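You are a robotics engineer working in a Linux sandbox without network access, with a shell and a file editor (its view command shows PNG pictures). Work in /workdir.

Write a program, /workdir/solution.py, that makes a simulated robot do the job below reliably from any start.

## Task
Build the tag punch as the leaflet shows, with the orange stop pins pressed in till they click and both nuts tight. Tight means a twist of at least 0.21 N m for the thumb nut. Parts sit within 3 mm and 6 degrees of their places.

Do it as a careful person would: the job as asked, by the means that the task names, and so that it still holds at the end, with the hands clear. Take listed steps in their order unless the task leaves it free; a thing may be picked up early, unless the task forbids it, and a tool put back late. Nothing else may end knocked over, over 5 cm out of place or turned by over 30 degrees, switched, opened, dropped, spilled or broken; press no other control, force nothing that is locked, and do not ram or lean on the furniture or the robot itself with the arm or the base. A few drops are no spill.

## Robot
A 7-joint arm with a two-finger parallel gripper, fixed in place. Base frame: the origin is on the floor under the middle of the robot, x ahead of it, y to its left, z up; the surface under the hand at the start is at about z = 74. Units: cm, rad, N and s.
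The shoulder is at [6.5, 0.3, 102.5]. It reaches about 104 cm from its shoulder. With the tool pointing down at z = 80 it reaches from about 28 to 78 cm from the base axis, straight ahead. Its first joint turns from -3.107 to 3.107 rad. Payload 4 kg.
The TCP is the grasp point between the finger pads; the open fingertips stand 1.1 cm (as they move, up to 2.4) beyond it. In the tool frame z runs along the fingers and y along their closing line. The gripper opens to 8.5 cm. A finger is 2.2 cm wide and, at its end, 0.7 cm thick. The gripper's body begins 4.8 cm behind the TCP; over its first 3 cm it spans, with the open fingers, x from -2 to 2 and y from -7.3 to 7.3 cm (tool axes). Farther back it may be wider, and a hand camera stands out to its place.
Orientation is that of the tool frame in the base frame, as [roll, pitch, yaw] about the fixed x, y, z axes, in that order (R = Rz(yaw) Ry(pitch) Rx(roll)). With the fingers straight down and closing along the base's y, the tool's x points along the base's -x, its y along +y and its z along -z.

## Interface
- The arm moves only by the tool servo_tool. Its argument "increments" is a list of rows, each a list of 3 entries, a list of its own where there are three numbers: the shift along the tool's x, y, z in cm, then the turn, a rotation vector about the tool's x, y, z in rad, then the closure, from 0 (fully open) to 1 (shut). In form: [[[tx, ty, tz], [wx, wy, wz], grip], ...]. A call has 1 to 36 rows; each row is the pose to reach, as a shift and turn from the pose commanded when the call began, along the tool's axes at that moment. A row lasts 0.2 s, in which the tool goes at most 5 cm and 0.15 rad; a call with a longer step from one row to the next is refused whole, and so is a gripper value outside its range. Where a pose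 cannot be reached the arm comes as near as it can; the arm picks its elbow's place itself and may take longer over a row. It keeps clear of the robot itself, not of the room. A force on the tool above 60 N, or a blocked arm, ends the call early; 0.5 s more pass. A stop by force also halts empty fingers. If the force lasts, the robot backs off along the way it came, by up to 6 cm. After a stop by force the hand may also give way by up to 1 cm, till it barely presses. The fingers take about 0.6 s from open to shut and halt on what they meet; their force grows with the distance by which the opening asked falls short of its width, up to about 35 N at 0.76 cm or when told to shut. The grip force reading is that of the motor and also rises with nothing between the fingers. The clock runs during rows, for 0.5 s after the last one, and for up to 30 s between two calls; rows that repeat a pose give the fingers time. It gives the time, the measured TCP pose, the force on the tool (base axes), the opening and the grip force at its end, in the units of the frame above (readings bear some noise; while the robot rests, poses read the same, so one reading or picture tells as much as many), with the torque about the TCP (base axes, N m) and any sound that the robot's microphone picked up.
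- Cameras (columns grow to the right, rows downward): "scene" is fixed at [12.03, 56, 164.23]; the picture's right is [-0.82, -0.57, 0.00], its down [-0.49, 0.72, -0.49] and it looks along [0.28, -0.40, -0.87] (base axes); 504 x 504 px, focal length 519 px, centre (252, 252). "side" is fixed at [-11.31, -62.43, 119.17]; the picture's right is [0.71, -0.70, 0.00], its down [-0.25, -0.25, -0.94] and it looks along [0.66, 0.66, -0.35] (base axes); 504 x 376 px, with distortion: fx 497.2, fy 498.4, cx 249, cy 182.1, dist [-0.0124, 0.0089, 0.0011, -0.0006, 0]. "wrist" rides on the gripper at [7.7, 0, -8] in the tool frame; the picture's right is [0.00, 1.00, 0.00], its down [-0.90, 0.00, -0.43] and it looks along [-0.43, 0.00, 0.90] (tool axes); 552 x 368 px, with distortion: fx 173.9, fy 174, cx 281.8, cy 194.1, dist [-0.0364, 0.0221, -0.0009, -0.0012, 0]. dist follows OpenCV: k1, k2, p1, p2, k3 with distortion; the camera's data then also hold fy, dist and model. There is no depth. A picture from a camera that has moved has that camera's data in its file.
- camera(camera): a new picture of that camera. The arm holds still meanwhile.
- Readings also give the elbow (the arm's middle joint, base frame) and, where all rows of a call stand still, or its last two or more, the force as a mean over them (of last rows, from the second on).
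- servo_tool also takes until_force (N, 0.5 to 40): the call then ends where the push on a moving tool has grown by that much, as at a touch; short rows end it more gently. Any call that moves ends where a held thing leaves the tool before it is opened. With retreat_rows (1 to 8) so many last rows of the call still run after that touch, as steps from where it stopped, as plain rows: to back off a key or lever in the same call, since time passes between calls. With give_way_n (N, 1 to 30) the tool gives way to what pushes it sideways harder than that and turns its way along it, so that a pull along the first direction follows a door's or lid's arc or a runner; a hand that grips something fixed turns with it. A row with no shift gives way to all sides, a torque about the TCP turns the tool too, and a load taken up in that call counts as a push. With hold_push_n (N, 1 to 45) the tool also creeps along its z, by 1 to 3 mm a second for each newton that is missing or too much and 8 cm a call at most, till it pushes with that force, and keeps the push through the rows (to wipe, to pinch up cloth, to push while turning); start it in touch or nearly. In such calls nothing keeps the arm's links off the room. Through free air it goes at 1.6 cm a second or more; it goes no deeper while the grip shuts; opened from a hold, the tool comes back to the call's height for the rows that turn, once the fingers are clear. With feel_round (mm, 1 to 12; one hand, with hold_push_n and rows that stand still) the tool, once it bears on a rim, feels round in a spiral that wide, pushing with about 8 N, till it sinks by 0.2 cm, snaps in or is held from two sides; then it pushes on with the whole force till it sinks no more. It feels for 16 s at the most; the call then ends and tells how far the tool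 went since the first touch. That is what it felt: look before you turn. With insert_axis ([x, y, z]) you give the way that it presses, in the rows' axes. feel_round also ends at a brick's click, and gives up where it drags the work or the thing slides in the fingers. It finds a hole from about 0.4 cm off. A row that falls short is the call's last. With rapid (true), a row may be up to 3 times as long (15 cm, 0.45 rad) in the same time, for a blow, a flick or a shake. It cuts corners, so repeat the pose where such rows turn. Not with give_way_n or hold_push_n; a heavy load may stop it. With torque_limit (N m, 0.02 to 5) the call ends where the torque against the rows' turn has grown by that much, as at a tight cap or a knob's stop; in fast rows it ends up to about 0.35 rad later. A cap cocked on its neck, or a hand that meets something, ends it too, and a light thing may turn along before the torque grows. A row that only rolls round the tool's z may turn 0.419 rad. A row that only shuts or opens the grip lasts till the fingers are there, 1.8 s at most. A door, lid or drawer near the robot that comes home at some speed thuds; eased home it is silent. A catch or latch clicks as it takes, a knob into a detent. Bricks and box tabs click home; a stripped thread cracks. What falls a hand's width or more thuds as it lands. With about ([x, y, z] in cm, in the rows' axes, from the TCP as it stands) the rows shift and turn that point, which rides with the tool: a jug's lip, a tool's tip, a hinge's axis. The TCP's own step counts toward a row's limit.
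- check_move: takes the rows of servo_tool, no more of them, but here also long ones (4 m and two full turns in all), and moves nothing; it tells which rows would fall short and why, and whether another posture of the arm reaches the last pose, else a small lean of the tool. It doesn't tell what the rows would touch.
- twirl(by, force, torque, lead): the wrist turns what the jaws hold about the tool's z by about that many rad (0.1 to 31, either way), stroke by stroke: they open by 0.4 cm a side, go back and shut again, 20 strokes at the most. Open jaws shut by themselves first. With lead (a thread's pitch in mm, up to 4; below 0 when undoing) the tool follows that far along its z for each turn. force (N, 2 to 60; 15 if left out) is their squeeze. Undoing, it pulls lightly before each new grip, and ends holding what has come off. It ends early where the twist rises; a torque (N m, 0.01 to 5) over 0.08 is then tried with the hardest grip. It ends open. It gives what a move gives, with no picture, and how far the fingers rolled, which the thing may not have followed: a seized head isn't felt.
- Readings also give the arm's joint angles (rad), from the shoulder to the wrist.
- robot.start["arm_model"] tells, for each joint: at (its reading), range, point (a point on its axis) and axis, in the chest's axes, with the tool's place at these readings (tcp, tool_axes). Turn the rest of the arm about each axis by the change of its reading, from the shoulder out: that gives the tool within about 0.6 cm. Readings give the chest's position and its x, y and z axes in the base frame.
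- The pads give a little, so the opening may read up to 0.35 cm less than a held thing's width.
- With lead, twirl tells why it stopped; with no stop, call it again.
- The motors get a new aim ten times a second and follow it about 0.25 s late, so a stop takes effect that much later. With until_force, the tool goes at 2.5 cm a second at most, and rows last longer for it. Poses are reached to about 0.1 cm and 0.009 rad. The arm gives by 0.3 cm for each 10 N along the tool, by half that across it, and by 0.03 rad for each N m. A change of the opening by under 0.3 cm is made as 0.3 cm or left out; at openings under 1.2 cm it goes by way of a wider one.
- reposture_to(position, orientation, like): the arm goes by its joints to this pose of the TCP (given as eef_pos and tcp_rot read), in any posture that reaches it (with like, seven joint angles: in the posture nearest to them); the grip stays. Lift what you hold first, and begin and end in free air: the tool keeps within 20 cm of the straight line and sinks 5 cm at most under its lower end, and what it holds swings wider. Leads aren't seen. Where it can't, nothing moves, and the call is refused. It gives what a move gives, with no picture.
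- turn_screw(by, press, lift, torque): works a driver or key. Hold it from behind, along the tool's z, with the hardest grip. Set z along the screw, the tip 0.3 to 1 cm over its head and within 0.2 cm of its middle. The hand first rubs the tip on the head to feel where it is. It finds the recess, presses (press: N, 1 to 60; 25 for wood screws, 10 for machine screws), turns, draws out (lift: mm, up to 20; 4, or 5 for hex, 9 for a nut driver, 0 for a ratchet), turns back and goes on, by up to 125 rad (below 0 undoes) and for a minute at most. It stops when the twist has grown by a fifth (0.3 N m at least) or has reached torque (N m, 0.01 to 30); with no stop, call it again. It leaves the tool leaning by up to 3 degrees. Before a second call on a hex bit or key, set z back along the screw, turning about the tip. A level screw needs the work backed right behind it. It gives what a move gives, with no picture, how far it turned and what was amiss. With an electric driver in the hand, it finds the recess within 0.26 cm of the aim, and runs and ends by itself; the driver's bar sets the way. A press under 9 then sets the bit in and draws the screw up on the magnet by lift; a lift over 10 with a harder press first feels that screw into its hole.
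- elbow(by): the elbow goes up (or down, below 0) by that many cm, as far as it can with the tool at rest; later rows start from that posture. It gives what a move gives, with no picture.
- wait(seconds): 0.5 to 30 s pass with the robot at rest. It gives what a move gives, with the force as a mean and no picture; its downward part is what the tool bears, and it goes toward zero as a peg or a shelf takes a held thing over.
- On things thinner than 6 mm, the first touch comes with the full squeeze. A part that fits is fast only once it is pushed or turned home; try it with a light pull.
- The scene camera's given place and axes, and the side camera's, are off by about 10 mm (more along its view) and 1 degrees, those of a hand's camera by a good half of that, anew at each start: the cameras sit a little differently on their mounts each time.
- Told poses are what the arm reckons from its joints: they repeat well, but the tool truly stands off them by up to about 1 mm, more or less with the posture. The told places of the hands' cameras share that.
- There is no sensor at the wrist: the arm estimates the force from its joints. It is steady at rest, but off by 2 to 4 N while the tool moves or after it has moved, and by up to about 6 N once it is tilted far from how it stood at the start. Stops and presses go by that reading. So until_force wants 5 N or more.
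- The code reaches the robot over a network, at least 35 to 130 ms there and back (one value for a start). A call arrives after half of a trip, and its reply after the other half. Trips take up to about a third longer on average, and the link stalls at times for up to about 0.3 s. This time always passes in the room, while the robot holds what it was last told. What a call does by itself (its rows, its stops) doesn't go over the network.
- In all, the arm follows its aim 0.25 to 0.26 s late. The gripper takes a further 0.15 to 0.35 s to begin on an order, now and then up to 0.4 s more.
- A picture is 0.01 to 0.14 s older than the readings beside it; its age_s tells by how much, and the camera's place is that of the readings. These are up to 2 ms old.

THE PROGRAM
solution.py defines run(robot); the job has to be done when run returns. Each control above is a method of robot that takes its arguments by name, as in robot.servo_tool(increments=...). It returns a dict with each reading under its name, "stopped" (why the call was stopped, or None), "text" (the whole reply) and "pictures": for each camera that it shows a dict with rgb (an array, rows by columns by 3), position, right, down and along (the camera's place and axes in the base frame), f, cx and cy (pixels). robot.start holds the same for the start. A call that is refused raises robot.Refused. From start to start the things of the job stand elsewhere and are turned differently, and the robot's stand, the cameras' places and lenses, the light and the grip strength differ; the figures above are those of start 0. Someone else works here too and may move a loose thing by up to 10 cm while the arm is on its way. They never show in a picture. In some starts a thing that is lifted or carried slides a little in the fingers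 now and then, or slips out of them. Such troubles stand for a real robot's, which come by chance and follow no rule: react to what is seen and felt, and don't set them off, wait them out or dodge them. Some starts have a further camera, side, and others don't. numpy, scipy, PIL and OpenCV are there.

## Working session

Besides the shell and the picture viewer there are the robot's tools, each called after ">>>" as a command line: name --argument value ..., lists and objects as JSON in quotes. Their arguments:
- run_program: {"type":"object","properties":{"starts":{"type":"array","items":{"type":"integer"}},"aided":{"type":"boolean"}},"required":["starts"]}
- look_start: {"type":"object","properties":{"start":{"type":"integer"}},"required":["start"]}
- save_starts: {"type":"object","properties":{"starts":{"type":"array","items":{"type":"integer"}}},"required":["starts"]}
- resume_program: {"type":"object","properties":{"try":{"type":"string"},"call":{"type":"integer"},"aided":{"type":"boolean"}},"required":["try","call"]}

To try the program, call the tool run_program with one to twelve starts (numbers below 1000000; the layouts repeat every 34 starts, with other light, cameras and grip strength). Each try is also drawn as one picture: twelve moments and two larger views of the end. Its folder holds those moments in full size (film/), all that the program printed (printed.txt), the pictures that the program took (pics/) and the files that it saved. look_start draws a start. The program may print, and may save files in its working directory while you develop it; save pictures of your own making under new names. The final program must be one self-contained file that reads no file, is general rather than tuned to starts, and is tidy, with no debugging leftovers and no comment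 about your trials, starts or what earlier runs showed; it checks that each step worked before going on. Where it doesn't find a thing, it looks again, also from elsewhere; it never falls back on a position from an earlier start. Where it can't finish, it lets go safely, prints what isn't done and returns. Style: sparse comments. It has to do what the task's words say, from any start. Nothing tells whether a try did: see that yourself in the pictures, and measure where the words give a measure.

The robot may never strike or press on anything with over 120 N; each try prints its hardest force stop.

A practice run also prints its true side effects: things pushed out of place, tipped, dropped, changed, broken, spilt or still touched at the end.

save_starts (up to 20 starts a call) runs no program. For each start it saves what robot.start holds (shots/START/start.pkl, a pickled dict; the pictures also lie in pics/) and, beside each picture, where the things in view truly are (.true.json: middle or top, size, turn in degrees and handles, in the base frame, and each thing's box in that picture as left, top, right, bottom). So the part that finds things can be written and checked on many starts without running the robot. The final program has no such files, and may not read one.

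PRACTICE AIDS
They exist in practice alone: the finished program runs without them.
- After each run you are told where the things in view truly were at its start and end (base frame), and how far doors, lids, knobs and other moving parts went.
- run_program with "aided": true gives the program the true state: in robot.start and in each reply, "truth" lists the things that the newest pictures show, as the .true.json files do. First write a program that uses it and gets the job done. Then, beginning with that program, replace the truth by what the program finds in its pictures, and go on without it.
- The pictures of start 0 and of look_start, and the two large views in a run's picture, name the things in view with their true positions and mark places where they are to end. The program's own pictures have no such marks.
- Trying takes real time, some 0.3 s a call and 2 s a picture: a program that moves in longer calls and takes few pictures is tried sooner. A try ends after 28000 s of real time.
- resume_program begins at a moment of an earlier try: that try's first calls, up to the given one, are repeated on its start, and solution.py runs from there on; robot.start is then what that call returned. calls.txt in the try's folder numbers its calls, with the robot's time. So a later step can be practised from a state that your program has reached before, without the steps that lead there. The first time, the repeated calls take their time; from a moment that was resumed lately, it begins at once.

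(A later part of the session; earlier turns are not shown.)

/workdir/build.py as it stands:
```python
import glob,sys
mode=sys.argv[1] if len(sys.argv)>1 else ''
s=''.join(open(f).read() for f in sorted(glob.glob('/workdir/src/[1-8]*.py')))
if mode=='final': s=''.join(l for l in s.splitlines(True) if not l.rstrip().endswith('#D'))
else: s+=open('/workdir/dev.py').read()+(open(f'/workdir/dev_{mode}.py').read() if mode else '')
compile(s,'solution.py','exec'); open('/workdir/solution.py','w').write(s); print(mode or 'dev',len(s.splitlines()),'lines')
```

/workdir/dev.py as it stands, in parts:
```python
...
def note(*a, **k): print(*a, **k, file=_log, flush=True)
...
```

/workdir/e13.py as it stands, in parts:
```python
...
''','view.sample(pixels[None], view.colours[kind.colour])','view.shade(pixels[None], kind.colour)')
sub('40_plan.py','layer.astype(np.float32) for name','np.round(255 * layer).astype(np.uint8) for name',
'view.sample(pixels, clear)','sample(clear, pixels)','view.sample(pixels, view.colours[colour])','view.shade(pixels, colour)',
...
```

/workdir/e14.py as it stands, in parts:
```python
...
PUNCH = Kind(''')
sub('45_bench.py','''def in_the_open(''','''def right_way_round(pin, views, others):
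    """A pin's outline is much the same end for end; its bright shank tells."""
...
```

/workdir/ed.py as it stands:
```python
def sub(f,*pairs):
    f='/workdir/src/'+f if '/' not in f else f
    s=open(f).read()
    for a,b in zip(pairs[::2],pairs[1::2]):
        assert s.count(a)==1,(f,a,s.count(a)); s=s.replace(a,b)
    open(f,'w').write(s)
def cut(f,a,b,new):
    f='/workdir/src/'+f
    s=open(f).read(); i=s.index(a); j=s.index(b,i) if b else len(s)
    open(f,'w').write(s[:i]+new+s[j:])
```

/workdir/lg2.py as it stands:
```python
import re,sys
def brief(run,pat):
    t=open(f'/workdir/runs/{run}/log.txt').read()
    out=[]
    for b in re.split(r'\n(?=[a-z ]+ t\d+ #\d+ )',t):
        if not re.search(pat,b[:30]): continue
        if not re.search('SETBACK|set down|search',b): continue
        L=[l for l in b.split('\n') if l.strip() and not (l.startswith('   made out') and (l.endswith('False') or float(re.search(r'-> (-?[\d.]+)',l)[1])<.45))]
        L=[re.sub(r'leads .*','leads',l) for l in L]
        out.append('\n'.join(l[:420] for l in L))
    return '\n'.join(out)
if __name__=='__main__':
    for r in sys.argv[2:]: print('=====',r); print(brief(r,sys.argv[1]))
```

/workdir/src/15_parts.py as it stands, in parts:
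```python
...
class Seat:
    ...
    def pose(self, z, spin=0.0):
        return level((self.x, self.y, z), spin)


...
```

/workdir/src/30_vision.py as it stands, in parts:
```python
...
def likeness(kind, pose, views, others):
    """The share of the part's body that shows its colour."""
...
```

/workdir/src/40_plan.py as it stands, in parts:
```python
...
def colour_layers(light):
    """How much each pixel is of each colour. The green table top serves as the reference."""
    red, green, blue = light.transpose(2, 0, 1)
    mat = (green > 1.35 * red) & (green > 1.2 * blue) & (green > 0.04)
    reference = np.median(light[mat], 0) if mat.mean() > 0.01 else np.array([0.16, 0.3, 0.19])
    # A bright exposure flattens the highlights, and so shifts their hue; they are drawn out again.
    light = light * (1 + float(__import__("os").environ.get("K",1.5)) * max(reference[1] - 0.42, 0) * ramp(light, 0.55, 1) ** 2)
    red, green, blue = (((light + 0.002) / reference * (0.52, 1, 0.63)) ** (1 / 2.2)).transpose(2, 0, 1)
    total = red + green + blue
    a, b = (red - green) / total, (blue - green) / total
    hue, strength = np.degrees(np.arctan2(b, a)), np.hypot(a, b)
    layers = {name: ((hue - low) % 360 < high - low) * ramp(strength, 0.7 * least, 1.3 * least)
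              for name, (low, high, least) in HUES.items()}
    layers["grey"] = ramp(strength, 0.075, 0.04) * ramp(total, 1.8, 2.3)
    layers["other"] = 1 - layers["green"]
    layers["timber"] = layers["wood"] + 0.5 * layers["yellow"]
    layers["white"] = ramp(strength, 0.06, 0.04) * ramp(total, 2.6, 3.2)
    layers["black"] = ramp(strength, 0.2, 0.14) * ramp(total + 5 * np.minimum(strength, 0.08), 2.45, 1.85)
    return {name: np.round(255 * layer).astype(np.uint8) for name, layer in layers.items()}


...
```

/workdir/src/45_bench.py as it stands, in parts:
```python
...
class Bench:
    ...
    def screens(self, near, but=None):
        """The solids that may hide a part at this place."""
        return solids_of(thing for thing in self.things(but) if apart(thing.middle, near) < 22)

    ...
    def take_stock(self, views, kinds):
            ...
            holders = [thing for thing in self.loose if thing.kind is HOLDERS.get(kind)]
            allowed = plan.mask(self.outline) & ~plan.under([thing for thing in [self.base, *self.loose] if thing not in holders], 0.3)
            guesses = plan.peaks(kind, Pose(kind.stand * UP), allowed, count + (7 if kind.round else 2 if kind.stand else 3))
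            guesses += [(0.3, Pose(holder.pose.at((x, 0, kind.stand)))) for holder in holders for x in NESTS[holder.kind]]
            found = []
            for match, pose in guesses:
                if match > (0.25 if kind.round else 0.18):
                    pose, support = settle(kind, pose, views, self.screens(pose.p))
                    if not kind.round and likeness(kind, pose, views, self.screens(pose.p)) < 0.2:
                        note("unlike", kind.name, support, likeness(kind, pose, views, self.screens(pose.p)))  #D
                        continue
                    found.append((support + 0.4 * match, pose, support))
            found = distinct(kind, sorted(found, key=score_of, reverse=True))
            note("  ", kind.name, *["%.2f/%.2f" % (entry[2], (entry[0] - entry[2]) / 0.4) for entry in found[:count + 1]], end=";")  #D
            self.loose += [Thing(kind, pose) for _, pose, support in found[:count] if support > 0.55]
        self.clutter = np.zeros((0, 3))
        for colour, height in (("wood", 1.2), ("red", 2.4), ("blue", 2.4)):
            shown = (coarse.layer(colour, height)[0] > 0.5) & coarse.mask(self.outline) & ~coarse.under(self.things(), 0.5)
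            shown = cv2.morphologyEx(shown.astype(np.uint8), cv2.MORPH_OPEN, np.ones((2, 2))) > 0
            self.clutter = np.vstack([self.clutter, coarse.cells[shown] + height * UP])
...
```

View /workdir/v/o.png

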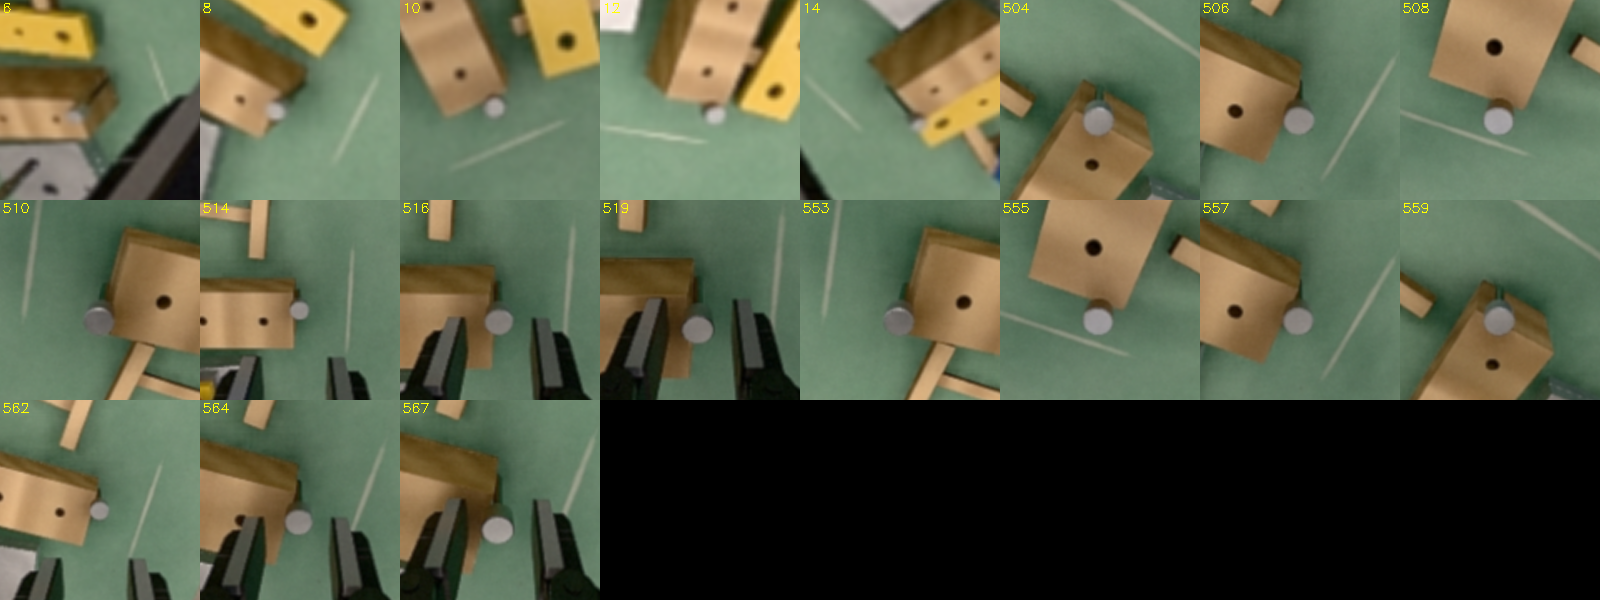

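```bash
cd /workdir && python3 - <<'E'
from ed import *
sub('45_bench.py','''                    if not kind.round and likeness(kind, pose, views, self.screens(pose.p)) < 0.2:
                        note("unlike", kind.name, support, likeness(kind, pose, views, self.screens(pose.p)))  #D
                        continue
                    found.append((support + 0.4 * match, pose, support))''','''                    if kind.round or likeness(kind, pose, views, self.screens(pose.p)) > 0.2:
                        found.append((support + 0.4 * match, pose, support))''')
sub('40_plan.py','float(__import__("os").environ.get("K",1.5))','1.5')
E
python3 lg2.py 'head plate|thumb nut|tighten' 033_start84 | cut -c1-420; grep -h -A30 "^tighten" runs/033_start78/log.txt | cut -c1-260
```

```text
===== 033_start84
head plate t737 #491 at [ 44.3 -44.9  74.6] lean 0.1/0.0 along 3.0 gap 0.70 twist -1.4 [0.97 [ 0.07  0.06 -0.17]] [0.95 [-0.01 -0.    0.11]] 
  SETBACK #500 the fingers met something on the way to the head plate ['mean force: [-1.04, 0.65, 8.52]']
head plate t803 #531 leads
  search at [ 44.3 -45.   75.2] #532
   made out 0.91 [ 43.9 -45.4  74.6] -> 0.91 [ 44.26 -44.96  75.2 ] [-0.08 -0.    1.  ] True
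at [ 44.3 -45.   74.6] lean 0.1/0.0 along -3.0 gap 0.70 twist 1.8 [0.90 [ 0.09  0.05 -0.12]] [0.89 [-0.08 -0.02 -0.02]] 
  SETBACK #548 the fingers met something on the way to the head plate ['mean force: [-0.89, 0.66, 6.7]']
head plate t889 #578 leads
  search at [ 44.3 -45.   75.1] #579
   made out 0.90 [ 43.9 -45.4  74.6] -> 0.88 [ 44.26 -44.96  75.19] [-0.09  0.    1.  ] True
   made out 0.74 [ 46.7 -66.6  74.6] -> 0.46 [ 47.3  -66.58  75.01] [-0.05  0.01  1.  ] True
at [ 44.3 -45.   74.6] lean 0.1/0.1 along -4.3 gap 0.70 twist -1.5 [0.97 [-0.01  0.01 -0.03]] [0.89 [-0.04  0.02 -0.04]] [0.92 [ 0.01 -0.02  0.03]] open 4.0 held [ 0.06  0.   -0.02]
  spin 3.14 twist -0.2 hold[0.88 [0.03 0.02 0.  ] [-0.005 -0.008  0.003] | 0.92 [0.07 0.02 0.04] -0.01] base[0.68 [0.01 0.05] -0.001] (0.4 0.5 -3.1 F-2)->10.14 F[-1. -0. -1.] (0.6 0.4 -3.1 F-2)->8.80 F[ 0.  0. -2.] seen[0.94 1.00 [-0.01 -0.06 -0.01]] 
thumb nut t1033 #675 at [58.8 28.5 74. ] lean 0.0/0.0 along 0.0 gap 0.70 twist 0.0 [1.00 [ 0.   -0.03 -0.  ]] [0.97 [ 0.    0.01 -0.  ]] [0.89 [-0.  0. -0.]] open 2.92 held [-0.05  0.   -0.08]
  spin 4.45 twist 1.1 {#686 stopped in row 5: the held thing left the tool; the commanded pose is now the measured one} 
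  SETBACK #687 the thumb nut slipped out of the fingers ['mean force: [-0.86, 0.28, -0.33]']
thumb nut t1102 #718 leads
  search at [58.6 28.3 74.8] #719
   made out 0.74 [58.5 28.2 74.8] -> 1.00 [58.56 28.29 74.75] [0. 0. 1.] True
at [58.6 28.3 74. ] lean 0.0/0.0 along 0.0 gap 0.70 twist 0.0 [1.00 [ 0.03 -0.03 -0.  ]] [0.93 [ 0.02  0.   -0.  ]] [0.83 [-0.02  0.    0.  ]] open 2.92 held [0.   0.   0.03]
  spin 4.45 twist 1.1 {#738 stopped in row 6: the held thing left the tool; the commanded pose is now the measured one} 
  SETBACK #739 the thumb nut slipped out of the fingers ['mean force: [-0.19, 0.99, 0.2]']
thumb nut t1196 #770 leads
  search at [58.5 28.2 74.7] #771
   made out 0.80 [58.5 28.2 74.8] -> 0.98 [58.52 28.21 74.75] [-0.  0.  1.] True
at [58.5 28.2 74. ] lean 0.0/0.0 along 0.0 gap 0.70 twist 0.0 [1.00 [ 0.04  0.01 -0.  ]] [0.93 [-0.01 -0.    0.  ]] [0.89 [-0.01 -0.    0.  ]] open 2.88 held [0.01 0.   0.09]
  spin 4.45 twist 1.1 hold[0.85 [-0.08  0.    0.  ] [-0.006  0.014  0.   ] | 0.92 [-0.    0.01  0.08] 0.01] base[0.95 [-0.04  0.02] 0.000] (-0.1 0.2 -3.5 F1)->11.09 F[-2.  0.  0.] seen[0.88 0.70 [ 0.04 -0.01  0.05]] 
tighten t1040 #689 base[1.00 [0.02 0.01] -0.001] seen[0.74 0.95 [0.   0.02 0.02]] twirl(12.0 z10.93 None) [ 1.2  0.9  0.5  1.1 -0.4  1.3 -2.6]
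base[1.00 [-0.04 -0.01] 0.002] seen[0.67 0.95 [0.   0.02 0.01]] twirl(12.0 z10.85 None) [ 1.   0.8  0.5  1.2 -0.4  1.2 -2.3]
base[1.00 [0.03 0.02] 0.000] seen[0.69 0.99 [-0.    0.02  0.  ]] twirl(24.0 z10.61 None) [ 1.2  0.9  0.5  1.1 -0.4  1.2 -2.6]
base[1.00 [-0.01 -0.03] 0.001] seen[0.74 0.97 [-0.01  0.02  0.04]] twirl(24.0 z10.68 None) [ 1.   0.8  0.5  1.2 -0.4  1.2 -2.3]
base[1.00 [0.01 0.03] -0.001] seen[0.72 0.98 [-0.01  0.02  0.02]] twirl(36.0 z10.32 None) [ 1.2  0.9  0.5  1.1 -0.4  1.2 -2.6]
base[1.00 [-0.03 -0.04] -0.001] seen[0.74 0.98 [-0.01  0.02  0.03]] twirl(36.0 z10.42 None) [ 1.   0.8  0.5  1.2 -0.4  1.2 -2.3]
base[1.00 [0.03 0.04] -0.002] seen[0.52 0.96 [0.01 0.02 0.04]] twirl(37.7 z10.31 the twist at the wrist rose to the torque asked for) [ 1.   0.9  0.1  1.1 -0.1  1.2 -1.2]
base[0.97 [-0.01 -0.03] 0.001] seen[0.58 0.96 [-0.01  0.02  0.03]] twirl(38.1 z10.35 the twist at the wrist rose to the torque asked for) [ 0.8  0.8  0.1  1.2 -0.1  1.2 -1. ]
base[1.00 [-0.    0.04] -0.002] seen[0.53 0.95 [-0.01  0.02  0.03]] twirl(37.7 z10.36 the twist at the wrist rose to the torque asked for) [ 1.   0.9 -0.1  1.   0.1  1.2 -0.3]
base[1.00 [-0.01 -0.04] 0.003] seen[0.60 0.95 [-0.02  0.02  0.01]] twirl(38.1 z10.34 the twist at the wrist rose to the torque asked for) [ 0.7  0.8 -0.1  1.2  0.1  1.2 -0.1]

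END real 3390 s, calls 770, MB 245
```

```bash
cd /workdir && grep -ho "heard: [a-z ,]*" runs/03*/log.txt runs/02[2-9]*/log.txt | sort | uniq -c; grep -h "SETBACK" runs/033*/log.txt | cut -c1-120; grep -h "END real" runs/033*/log.txt; python3 build.py
```

```text
      1 heard: pop
    127 heard: snap
      2 heard: snap stops so far
      3 heard: thud
     59 heard: thud left
     14 heard: thud stopped in row 
      3 heard: thud stops so far
      2 heard: thud, thud left
  SETBACK #241 the stripper plate slipped out of the fingers ['mean force: [-1.33, 0.93, -3.07]']
  SETBACK #388 the hole punch slipped out of the fingers ['mean force: [-0.4, 0.17, -2.49]']
  SETBACK #599 the thumb nut slipped out of the fingers ['mean force: [-1.93, 1.61, -0.93]']
  SETBACK #73 the die button slipped out of the fingers ['mean force: [0.7, -0.31, -1.5]']
  SETBACK #133 the die button slipped out of the fingers ['mean force: [0.42, 1.27, 0.04]']
  SETBACK #60 the die button is not where it was seen []
  SETBACK #500 the fingers met something on the way to the head plate ['mean force: [-1.04, 0.65, 8.52]']
  SETBACK #548 the fingers met something on the way to the head plate ['mean force: [-0.89, 0.66, 6.7]']
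  SETBACK #687 the thumb nut slipped out of the fingers ['mean force: [-0.86, 0.28, -0.33]']
  SETBACK #739 the thumb nut slipped out of the fingers ['mean force: [-0.19, 0.99, 0.2]']
  SETBACK #88 the die button slipped out of the fingers ['mean force: [-3.15, -0.68, 0.24]']
  SETBACK #222 the die button slipped out of the fingers ['mean force: [-1.67, 0.5, -1.53]']
  SETBACK #436 a stop pin is nowhere to be seen []
  SETBACK #530 a stop pin is nowhere to be seen []
  SETBACK #619 a stop pin is nowhere to be seen []
  SETBACK #715 a stop pin is nowhere to be seen []
  SETBACK #804 a stop pin is nowhere to be seen []
  SETBACK #892 a stop pin is nowhere to be seen []
  SETBACK #985 a stop pin is nowhere to be seen []
  SETBACK #1081 a stop pin is nowhere to be seen []
  SETBACK #1162 a stop pin is nowhere to be seen []
  SETBACK #1252 a stop pin is nowhere to be seen []
END real 3390 s, calls 770, MB 245
END real 3103 s, calls 606, MB 191
END real 3471 s, calls 748, MB 224
END real 2948 s, calls 599, MB 191
END real 2837 s, calls 591, MB 189
END real 3087 s, calls 599, MB 191
END real 3530 s, calls 881, MB 231
END real 2698 s, calls 1253, MB 218
dev 1945 lines
```

>>> run_program --starts '[85,50,88,86,87,89,90,91]'

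```text
start 85: the program ran to its end; ended at 1290 s after 624 calls; force stops 0; side effects: none; picture: runs/034_start85/film.png
truly, at the start (base frame, cm): punch base middle [64.7, 19.9, 80.1], turned -90.0 degrees; die plate middle [53.0, 48.6, 75.6], turned 2.0 degrees; stripper plate middle [60.6, -13.6, 75.6], turned 11.0 degrees; punch plate middle [52.8, 56.4, 75.6], turned 2.0 degrees; head plate middle [63.9, -21.6, 75.8], turned 172.0 degrees; die button middle [75.5, 5.3, 74.9], turned 77.0 degrees; hole punch middle [56.1, 11.5, 76.4], turned -159.0 degrees; die button middle [50.2, 22.4, 74.9], turned -54.0 degrees; hole punch middle [48.0, 7.7, 76.4], turned 101.0 degrees; die button middle [46.7, 16.3, 74.9], turned -32.0 degrees; hole punch middle [46.7, -22.3, 76.4], turned 70.0 degrees; spacer collar middle [75.4, 48.6, 74.4], turned -81.0 degrees; rubber spring middle [65.5, 33.8, 75.2], turned -174.0 degrees; washer middle [74.0, 42.2, 75.3], turned -108.0 degrees; spacer collar middle [47.7, 26.5, 74.4], turned 0.0 degrees; rubber spring middle [55.4, 42.0, 75.2], turned 164.0 degrees
truly, at the end (base frame, cm): punch base middle [64.7, 19.9, 80.1], turned -90.0 degrees; die plate middle [64.1, 19.9, 76.6], turned 90.0 degrees; stripper plate middle [64.1, 19.9, 78.2], turned 90.0 degrees; punch plate middle [64.1, 19.9, 81.4], turned 90.0 degrees; head plate middle [64.1, 19.9, 83.3], turned -90.0 degrees; hole punch middle [64.0, 24.0, 80.3], turned -135.0 degrees; die button middle [64.1, 24.1, 76.1], turned -153.0 degrees; hole punch middle [64.1, 19.8, 80.3], turned 83.0 degrees; die button middle [64.1, 15.7, 76.1], turned 27.0 degrees; hole punch middle [64.1, 15.7, 80.3], turned 146.0 degrees; spacer collar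 middle [64.1, 12.1, 77.4], turned -118.0 degrees; rubber spring middle [64.1, 27.7, 79.8], turned 139.0 degrees; spacer collar middle [64.0, 27.7, 77.4], turned -48.0 degrees; rubber spring middle [64.2, 12.1, 79.8], turned 119.0 degrees; washer middle [64.1, 27.7, 84.1], turned -106.0 degrees; thumb nut middle [64.1, 27.7, 85.0], turned -103.0 degrees
Setback: the spacer collar is not seen in its seat.
The tag punch is built.

start 50: the program ran to its end; ended at 2493 s after 1458 calls; force stops 0; side effects: none; picture: runs/034_start50/film.png
truly, at the start (base frame, cm): punch base middle [50.6, -1.8, 80.1], turned 171.0 degrees; die plate middle [43.1, 26.3, 75.6], turned -4.0 degrees; stripper plate middle [45.1, -32.8, 75.6], turned 10.0 degrees; punch plate middle [43.7, 34.1, 75.6], turned -4.0 degrees; head plate middle [44.2, -45.0, 75.2], turned -130.0 degrees; die button middle [34.6, 16.8, 74.9], turned 172.0 degrees; hole punch middle [63.3, -17.4, 76.4], turned 10.0 degrees; die button middle [32.9, 9.0, 74.9], turned 148.0 degrees; hole punch middle [30.9, -5.8, 76.4], turned 21.0 degrees; die button middle [35.2, -21.2, 74.9], turned -160.0 degrees; hole punch middle [36.2, -2.9, 76.4], turned -108.0 degrees; spacer collar middle [29.5, 15.7, 74.4], turned 168.0 degrees; rubber spring middle [65.4, 29.0, 75.2], turned 168.0 degrees; washer middle [55.4, 17.4, 75.3], turned -66.0 degrees; spacer collar middle [29.7, 33.4, 74.4], turned -162.0 degrees; rubber spring middle [39.0, 9.5, 75.2], turned 91.0 degrees
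truly, at the end (base frame, cm): punch base middle [50.6, -1.8, 80.1], turned 171.0 degrees; die plate middle [50.7, -1.3, 76.6], turned -9.0 degrees; stripper plate middle [50.7, -1.3, 78.2], turned -9.0 degrees; punch plate middle [50.7, -1.3, 81.4], turned -9.0 degrees; head plate middle [44.2, -45.0, 75.2], turned -130.0 degrees; die button middle [50.7, -1.2, 76.1], turned -165.0 degrees; hole punch middle [54.8, -2.0, 80.4], turned 62.0 degrees; die button middle [54.9, -1.9, 76.1], turned 153.0 degrees; hole punch middle [50.8, -1.3, 80.4], turned 101.0 degrees; die button middle [46.6, -0.6, 76.1], turned -111.0 degrees; hole punch middle [42.5, 15.9, 74.5], turned -56.0 degrees; spacer collar middle [58.4, -2.5, 77.4], turned -160.0 degrees; rubber spring middle [43.1, 0.0, 79.8], turned -159.0 degrees; washer middle [55.4, 17.4, 75.3], turned -66.0 degrees; spacer collar middle [43.0, 0.0, 77.4], turned -162.0 degrees; rubber spring middle [58.5, -2.5, 79.8], turned 144.0 degrees
Setback: the rubber spring is not seen in its seat.
Setback: the hole punch did not go in.
Setback: a hole punch is nowhere to be seen.
Setback: a hole punch is nowhere to be seen.
Setback: a hole punch is nowhere to be seen.
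Setback: a hole punch is nowhere to be seen.
Setback: a hole punch is nowhere to be seen.
Setback: a hole punch is nowhere to be seen.
Setback: a hole punch is nowhere to be seen.
Setback: a hole punch is nowhere to be seen.
Setback: a hole punch is nowhere to be seen.
Setback: a hole punch is nowhere to be seen.
Not done: hole punch, head plate, washer, washer, thumb nut, thumb nut, tightening the nuts

start 88: the program ran to its end; ended at 1774 s after 951 calls; force stops 0; side effects: none; picture: runs/034_start88/film.png
truly, at the start (base frame, cm): punch base middle [36.3, 32.5, 80.1], turned 140.0 degrees; die plate middle [12.9, 55.7, 75.6], turned 24.0 degrees; stripper plate middle [53.6, 17.0, 75.6], turned 38.0 degrees; punch plate middle [9.7, 62.8, 75.6], turned 24.0 degrees; head plate middle [64.5, 7.1, 75.2], turned 2.0 degrees; die button middle [36.0, 56.6, 74.9], turned -142.0 degrees; hole punch middle [27.9, 28.8, 76.4], turned 35.0 degrees; die button middle [48.7, 43.3, 74.9], turned 9.0 degrees; hole punch middle [22.3, 25.6, 76.4], turned 68.0 degrees; die button middle [29.4, 48.7, 74.9], turned -40.0 degrees; hole punch middle [42.5, 15.4, 77.0], turned -1.0 degrees; spacer collar middle [40.1, 50.1, 74.4], turned 174.0 degrees; rubber spring middle [45.9, 37.3, 75.2], turned 46.0 degrees; washer middle [25.5, 63.8, 75.3], turned -36.0 degrees; spacer collar middle [23.8, 30.2, 74.4], turned 73.0 degrees; rubber spring middle [7.6, 40.4, 75.2], turned 15.0 degrees
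truly, at the end (base frame, cm): punch base middle [36.3, 32.5, 80.1], turned 140.0 degrees; die plate middle [36.6, 33.0, 76.6], turned -40.0 degrees; stripper plate middle [36.7, 33.0, 78.2], turned -40.0 degrees; punch plate middle [36.7, 33.0, 81.4], turned -40.0 degrees; head plate middle [36.7, 33.0, 83.3], turned -40.0 degrees; die button middle [33.4, 35.6, 76.1], turned 99.0 degrees; hole punch middle [39.9, 30.3, 80.4], turned -21.0 degrees; die button middle [39.8, 30.3, 76.1], turned 90.0 degrees; hole punch middle [36.7, 33.0, 80.4], turned 59.0 degrees; die button middle [36.7, 33.0, 76.1], turned -81.0 degrees; hole punch middle [33.5, 35.7, 80.3], turned -29.0 degrees; spacer collar middle [30.7, 38.0, 77.4], turned 158.0 degrees; rubber spring middle [42.6, 27.9, 79.8], turned 51.0 degrees; washer middle [30.7, 38.0, 84.1], turned -48.0 degrees; spacer collar middle [42.7, 28.0, 77.4], turned 97.0 degrees; rubber spring middle [30.7, 38.0, 79.8], turned -25.0 degrees
Setback: the hole punch did not go in.
Setback: the hole punch is not where it was seen.
Setback: the hole punch is not where it was seen.
The tag punch is built.

start 86: the program ran to its end; ended at 1217 s after 617 calls; force stops 0; side effects: none; picture: runs/034_start86/film.png
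truly, at the start (base frame, cm): punch base middle [29.7, 48.6, 80.1], turned 51.0 degrees; die plate middle [4.9, 67.2, 75.6], turned 46.0 degrees; stripper plate middle [42.5, 14.9, 75.6], turned 76.0 degrees; punch plate middle [-0.7, 72.7, 75.6], turned 46.0 degrees; head plate middle [52.2, 13.4, 75.8], turned 66.0 degrees; die button middle [28.8, 25.7, 74.9], turned 100.0 degrees; hole punch middle [39.8, 42.8, 76.4], turned 30.0 degrees; die button middle [42.2, 40.4, 74.9], turned 47.0 degrees; hole punch middle [30.4, 31.7, 76.4], turned -74.0 degrees; die button middle [24.1, 57.6, 74.9], turned -140.0 degrees; hole punch middle [44.1, 48.1, 76.4], turned 84.0 degrees; spacer collar middle [12.4, 46.2, 74.4], turned -171.0 degrees; rubber spring middle [21.0, 53.4, 75.2], turned -66.0 degrees; washer middle [25.5, 68.1, 75.3], turned -58.0 degrees; spacer collar middle [14.0, 51.6, 74.4], turned -155.0 degrees; rubber spring middle [18.9, 34.1, 75.2], turned 164.0 degrees
truly, at the end (base frame, cm): punch base middle [29.7, 48.7, 80.1], turned 51.0 degrees; die plate middle [30.2, 48.3, 76.6], turned 51.0 degrees; stripper plate middle [30.2, 48.3, 78.2], turned 51.0 degrees; punch plate middle [30.2, 48.3, 81.4], turned 51.0 degrees; head plate middle [30.2, 48.3, 83.3], turned 51.0 degrees; die button middle [32.8, 51.5, 76.1], turned -88.0 degrees; hole punch middle [27.6, 45.1, 80.4], turned 83.0 degrees; die button middle [30.2, 48.3, 76.1], turned 56.0 degrees; hole punch middle [32.8, 51.6, 80.4], turned -24.0 degrees; die button middle [27.6, 45.0, 76.1], turned -147.0 degrees; hole punch middle [30.2, 48.3, 80.4], turned 179.0 degrees; spacer collar middle [35.0, 54.4, 77.4], turned -126.0 degrees; rubber spring middle [25.3, 42.2, 79.8],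 turned 2.0 degrees; washer middle [35.1, 54.4, 84.1], turned 39.0 degrees; spacer collar middle [25.3, 42.2, 77.4], turned -83.0 degrees; rubber spring middle [35.0, 54.4, 79.8], turned -144.0 degrees
The tag punch is built.

start 87: the program ran to its end; ended at 1346 s after 675 calls; force stops 0; side effects: none; picture: runs/034_start87/film.png
truly, at the start (base frame, cm): punch base middle [30.1, 38.2, 80.1], turned -139.0 degrees; die plate middle [6.2, 58.3, 75.6], turned 64.0 degrees; stripper plate middle [52.1, 19.1, 75.6], turned 19.0 degrees; punch plate middle [-0.9, 61.7, 75.6], turned 64.0 degrees; head plate middle [61.0, 5.4, 74.6], turned 22.0 degrees; die button middle [14.9, 41.5, 74.9], turned 34.0 degrees; hole punch middle [67.4, 33.6, 76.4], turned -173.0 degrees; die button middle [32.1, 25.5, 74.9], turned -101.0 degrees; hole punch middle [23.2, 22.8, 76.4], turned -90.0 degrees; die button middle [25.7, 45.4, 74.9], turned -159.0 degrees; hole punch middle [36.0, 28.6, 76.4], turned -73.0 degrees; spacer collar middle [26.2, 57.0, 74.4], turned 48.0 degrees; rubber spring middle [18.4, 54.8, 75.2], turned -48.0 degrees; washer middle [19.9, 65.7, 75.3], turned -16.0 degrees; spacer collar middle [13.1, 81.5, 74.4], turned -173.0 degrees; rubber spring middle [39.6, 34.2, 75.2], turned 21.0 degrees
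truly, at the end (base frame, cm): punch base middle [30.1, 38.2, 80.1], turned -139.0 degrees; die plate middle [29.7, 38.7, 76.6], turned 41.0 degrees; stripper plate middle [29.8, 38.7, 78.2], turned 41.0 degrees; punch plate middle [29.7, 38.7, 81.4], turned 41.0 degrees; head plate middle [29.7, 38.7, 83.3], turned 41.0 degrees; die button middle [26.6, 35.9, 76.1], turned 17.0 degrees; hole punch middle [26.6, 36.0, 80.3], turned -118.0 degrees; die button middle [29.7, 38.7, 76.1], turned -45.0 degrees; hole punch middle [29.7, 38.7, 80.4], turned -19.0 degrees; die button middle [32.9, 41.4, 76.1], turned -14.0 degrees; hole punch middle [32.9, 41.4, 80.4], turned -35.0 degrees; spacer collar middle [35.7, 43.8, 77.4], turned 107.0 degrees; rubber spring middle [23.8, 33.6, 79.8], turned 20.0 degrees; washer middle [23.8, 33.6, 84.1], turned 18.0 degrees; spacer collar middle [23.8, 33.6, 77.4], turned -129.0 degrees; rubber spring middle [35.7, 43.8, 79.8], turned 110.0 degrees
Setback: the arm stopped short of its aim.
Setback: the punch plate slipped out of the fingers.
Setback: the thumb nut slipped out of the fingers.
The tag punch is built.

start 89: the program ran to its end; ended at 1324 s after 650 calls; force stops 0; side effects: none; picture: runs/034_start89/film.png
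truly, at the start (base frame, cm): punch base middle [47.7, 51.6, 80.1], turned -39.0 degrees; die plate middle [18.6, 62.6, 75.6], turned 20.0 degrees; stripper plate middle [64.6, 22.5, 75.6], turned 50.0 degrees; punch plate middle [15.9, 69.9, 75.6], turned 20.0 degrees; head plate middle [76.7, 17.4, 74.9], turned -172.0 degrees; die button middle [55.4, 38.4, 74.9], turned -180.0 degrees; hole punch middle [75.7, 37.4, 76.4], turned -128.0 degrees; die button middle [50.7, 36.8, 74.9], turned 167.0 degrees; hole punch middle [42.9, 36.6, 76.4], turned -129.0 degrees; die button middle [23.4, 41.5, 74.9], turned -143.0 degrees; hole punch middle [48.4, 63.3, 76.4], turned 144.0 degrees; spacer collar middle [43.7, 68.8, 74.4], turned 166.0 degrees; rubber spring middle [27.2, 48.2, 75.2], turned 139.0 degrees; washer middle [34.6, 68.9, 75.3], turned -50.0 degrees; spacer collar middle [32.1, 54.8, 74.4], turned 149.0 degrees; rubber spring middle [35.5, 35.8, 75.2], turned 145.0 degrees
truly, at the end (base frame, cm): punch base middle [47.7, 51.6, 80.1], turned -39.0 degrees; die plate middle [47.3, 51.1, 76.6], turned -38.0 degrees; stripper plate middle [47.3, 51.1, 78.2], turned -39.0 degrees; punch plate middle [47.3, 51.1, 81.4], turned -39.0 degrees; head plate middle [47.3, 51.1, 83.3], turned 141.0 degrees; die button middle [47.3, 51.1, 76.1], turned -146.0 degrees; hole punch middle [50.6, 48.5, 80.3], turned -166.0 degrees; die button middle [44.1, 53.7, 76.1], turned 70.0 degrees; hole punch middle [47.4, 51.1, 80.3], turned -122.0 degrees; die button middle [50.6, 48.5, 76.1], turned -78.0 degrees; hole punch middle [44.1, 53.8, 80.4], turned 165.0 degrees; spacer collar middle [53.4, 46.3, 77.4], turned 143.0 degrees; rubber spring middle [53.4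, 46.2, 79.8], turned 130.0 degrees; washer middle [53.4, 46.2, 84.1], turned -57.0 degrees; spacer collar middle [41.2, 56.0, 77.4], turned 138.0 degrees; rubber spring middle [41.2, 56.0, 79.8], turned 152.0 degrees
Setback: the die button is not where it was seen.
The tag punch is built.

start 90: the program ran to its end; ended at 1659 s after 877 calls; force stops 0; side effects: none; picture: runs/034_start90/film.png
truly, at the start (base frame, cm): punch base middle [35.0, 44.2, 80.1], turned 35.0 degrees; die plate middle [22.6, 63.8, 75.6], turned 38.0 degrees; stripper plate middle [67.0, 21.0, 75.6], turned 47.0 degrees; punch plate middle [17.8, 69.9, 75.6], turned 38.0 degrees; head plate middle [69.3, 3.2, 74.6], turned -150.0 degrees; die button middle [30.8, 60.7, 74.9], turned 158.0 degrees; hole punch middle [49.6, 21.4, 76.4], turned -91.0 degrees; die button middle [45.8, 41.0, 74.9], turned -66.0 degrees; hole punch middle [47.9, 35.4, 76.4], turned 52.0 degrees; die button middle [62.9, 36.5, 74.9], turned 48.0 degrees; hole punch middle [53.1, 32.1, 76.4], turned -86.0 degrees; spacer collar middle [18.1, 43.9, 74.4], turned -135.0 degrees; rubber spring middle [29.5, 53.3, 75.2], turned -8.0 degrees; washer middle [39.4, 63.0, 75.3], turned -45.0 degrees; spacer collar middle [54.9, 36.8, 74.4], turned 37.0 degrees; rubber spring middle [52.2, 52.3, 75.2], turned -22.0 degrees
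truly, at the end (base frame, cm): punch base middle [35.0, 44.3, 80.1], turned 35.0 degrees; die plate middle [35.4, 43.8, 76.6], turned 35.0 degrees; stripper plate middle [35.4, 43.8, 78.2], turned 35.0 degrees; punch plate middle [35.4, 43.8, 81.4], turned 35.0 degrees; head plate middle [35.4, 43.8, 83.3], turned -145.0 degrees; die button middle [35.4, 43.8, 76.1], turned 175.0 degrees; hole punch middle [38.8, 46.2, 80.3], turned -42.0 degrees; die button middle [31.9, 41.4, 76.1], turned -75.0 degrees; hole punch middle [31.9, 41.4, 80.3], turned 87.0 degrees; die button middle [38.8, 46.1, 76.1], turned -101.0 degrees; hole punch middle [35.3, 43.8, 80.3], turned 8.0 degrees; spacer collar middle [28.9, 39.3, 77.4], turned -101.0 degrees; rubber spring middle [28.9, 39.4, 79.8], turned 54.0 degrees; washer middle [41.8, 48.2, 84.1], turned 33.0 degrees; spacer collar middle [41.8, 48.2, 77.4], turned 137.0 degrees; rubber spring middle [41.7, 48.2, 79.8], turned 55.0 degrees
Setback: the stop pin slipped out of the fingers.
Setback: the stop pin is not seen in its seat.
The tag punch is built.

start 91: the program ran to its end; ended at 1217 s after 595 calls; force stops 0; side effects: none; picture: runs/034_start91/film.png
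truly, at the start (base frame, cm): punch base middle [35.4, 39.0, 80.1], turned -45.0 degrees; die plate middle [11.6, 58.8, 75.6], turned 59.0 degrees; stripper plate middle [53.4, 14.7, 75.6], turned 47.0 degrees; punch plate middle [4.9, 62.7, 75.6], turned 59.0 degrees; head plate middle [68.1, 11.6, 75.6], turned -9.0 degrees; die button middle [21.3, 23.5, 74.9], turned 58.0 degrees; hole punch middle [26.7, 29.9, 76.4], turned 82.0 degrees; die button middle [44.9, 45.7, 74.9], turned 102.0 degrees; hole punch middle [61.3, 25.5, 76.4], turned -115.0 degrees; die button middle [28.5, 22.4, 74.9], turned -83.0 degrees; hole punch middle [31.9, 19.7, 76.4], turned 61.0 degrees; spacer collar middle [23.1, 34.5, 74.4], turned 46.0 degrees; rubber spring middle [18.3, 32.6, 75.2], turned -47.0 degrees; washer middle [28.1, 60.1, 75.3], turned -28.0 degrees; spacer collar middle [33.3, 71.4, 74.4], turned -157.0 degrees; rubber spring middle [-2.1, 50.2, 75.2], turned -80.0 degrees
truly, at the end (base frame, cm): punch base middle [35.4, 39.0, 80.1], turned -45.0 degrees; die plate middle [35.0, 38.6, 76.6], turned 135.0 degrees; stripper plate middle [34.9, 38.6, 78.2], turned 135.0 degrees; punch plate middle [35.0, 38.6, 81.4], turned 135.0 degrees; head plate middle [34.9, 38.6, 83.3], turned 135.0 degrees; die button middle [37.9, 35.6, 76.1], turned 118.0 degrees; hole punch middle [32.0, 41.6, 80.3], turned 113.0 degrees; die button middle [32.0, 41.5, 76.1], turned 26.0 degrees; hole punch middle [37.9, 35.6, 80.4], turned -56.0 degrees; die button middle [35.0, 38.6, 76.1], turned -94.0 degrees; hole punch middle [34.9, 38.6, 80.4], turned 76.0 degrees; spacer collar middle [29.5, 44.1, 77.4], turned 18.0 degrees; rubber spring middle [29.4, 44.1, 79.8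], turned -78.0 degrees; washer middle [40.5, 33.0, 84.1], turned -43.0 degrees; spacer collar middle [40.5, 33.1, 77.4], turned -178.0 degrees; rubber spring middle [40.5, 33.0, 79.8], turned -141.0 degrees
The tag punch is built.
```

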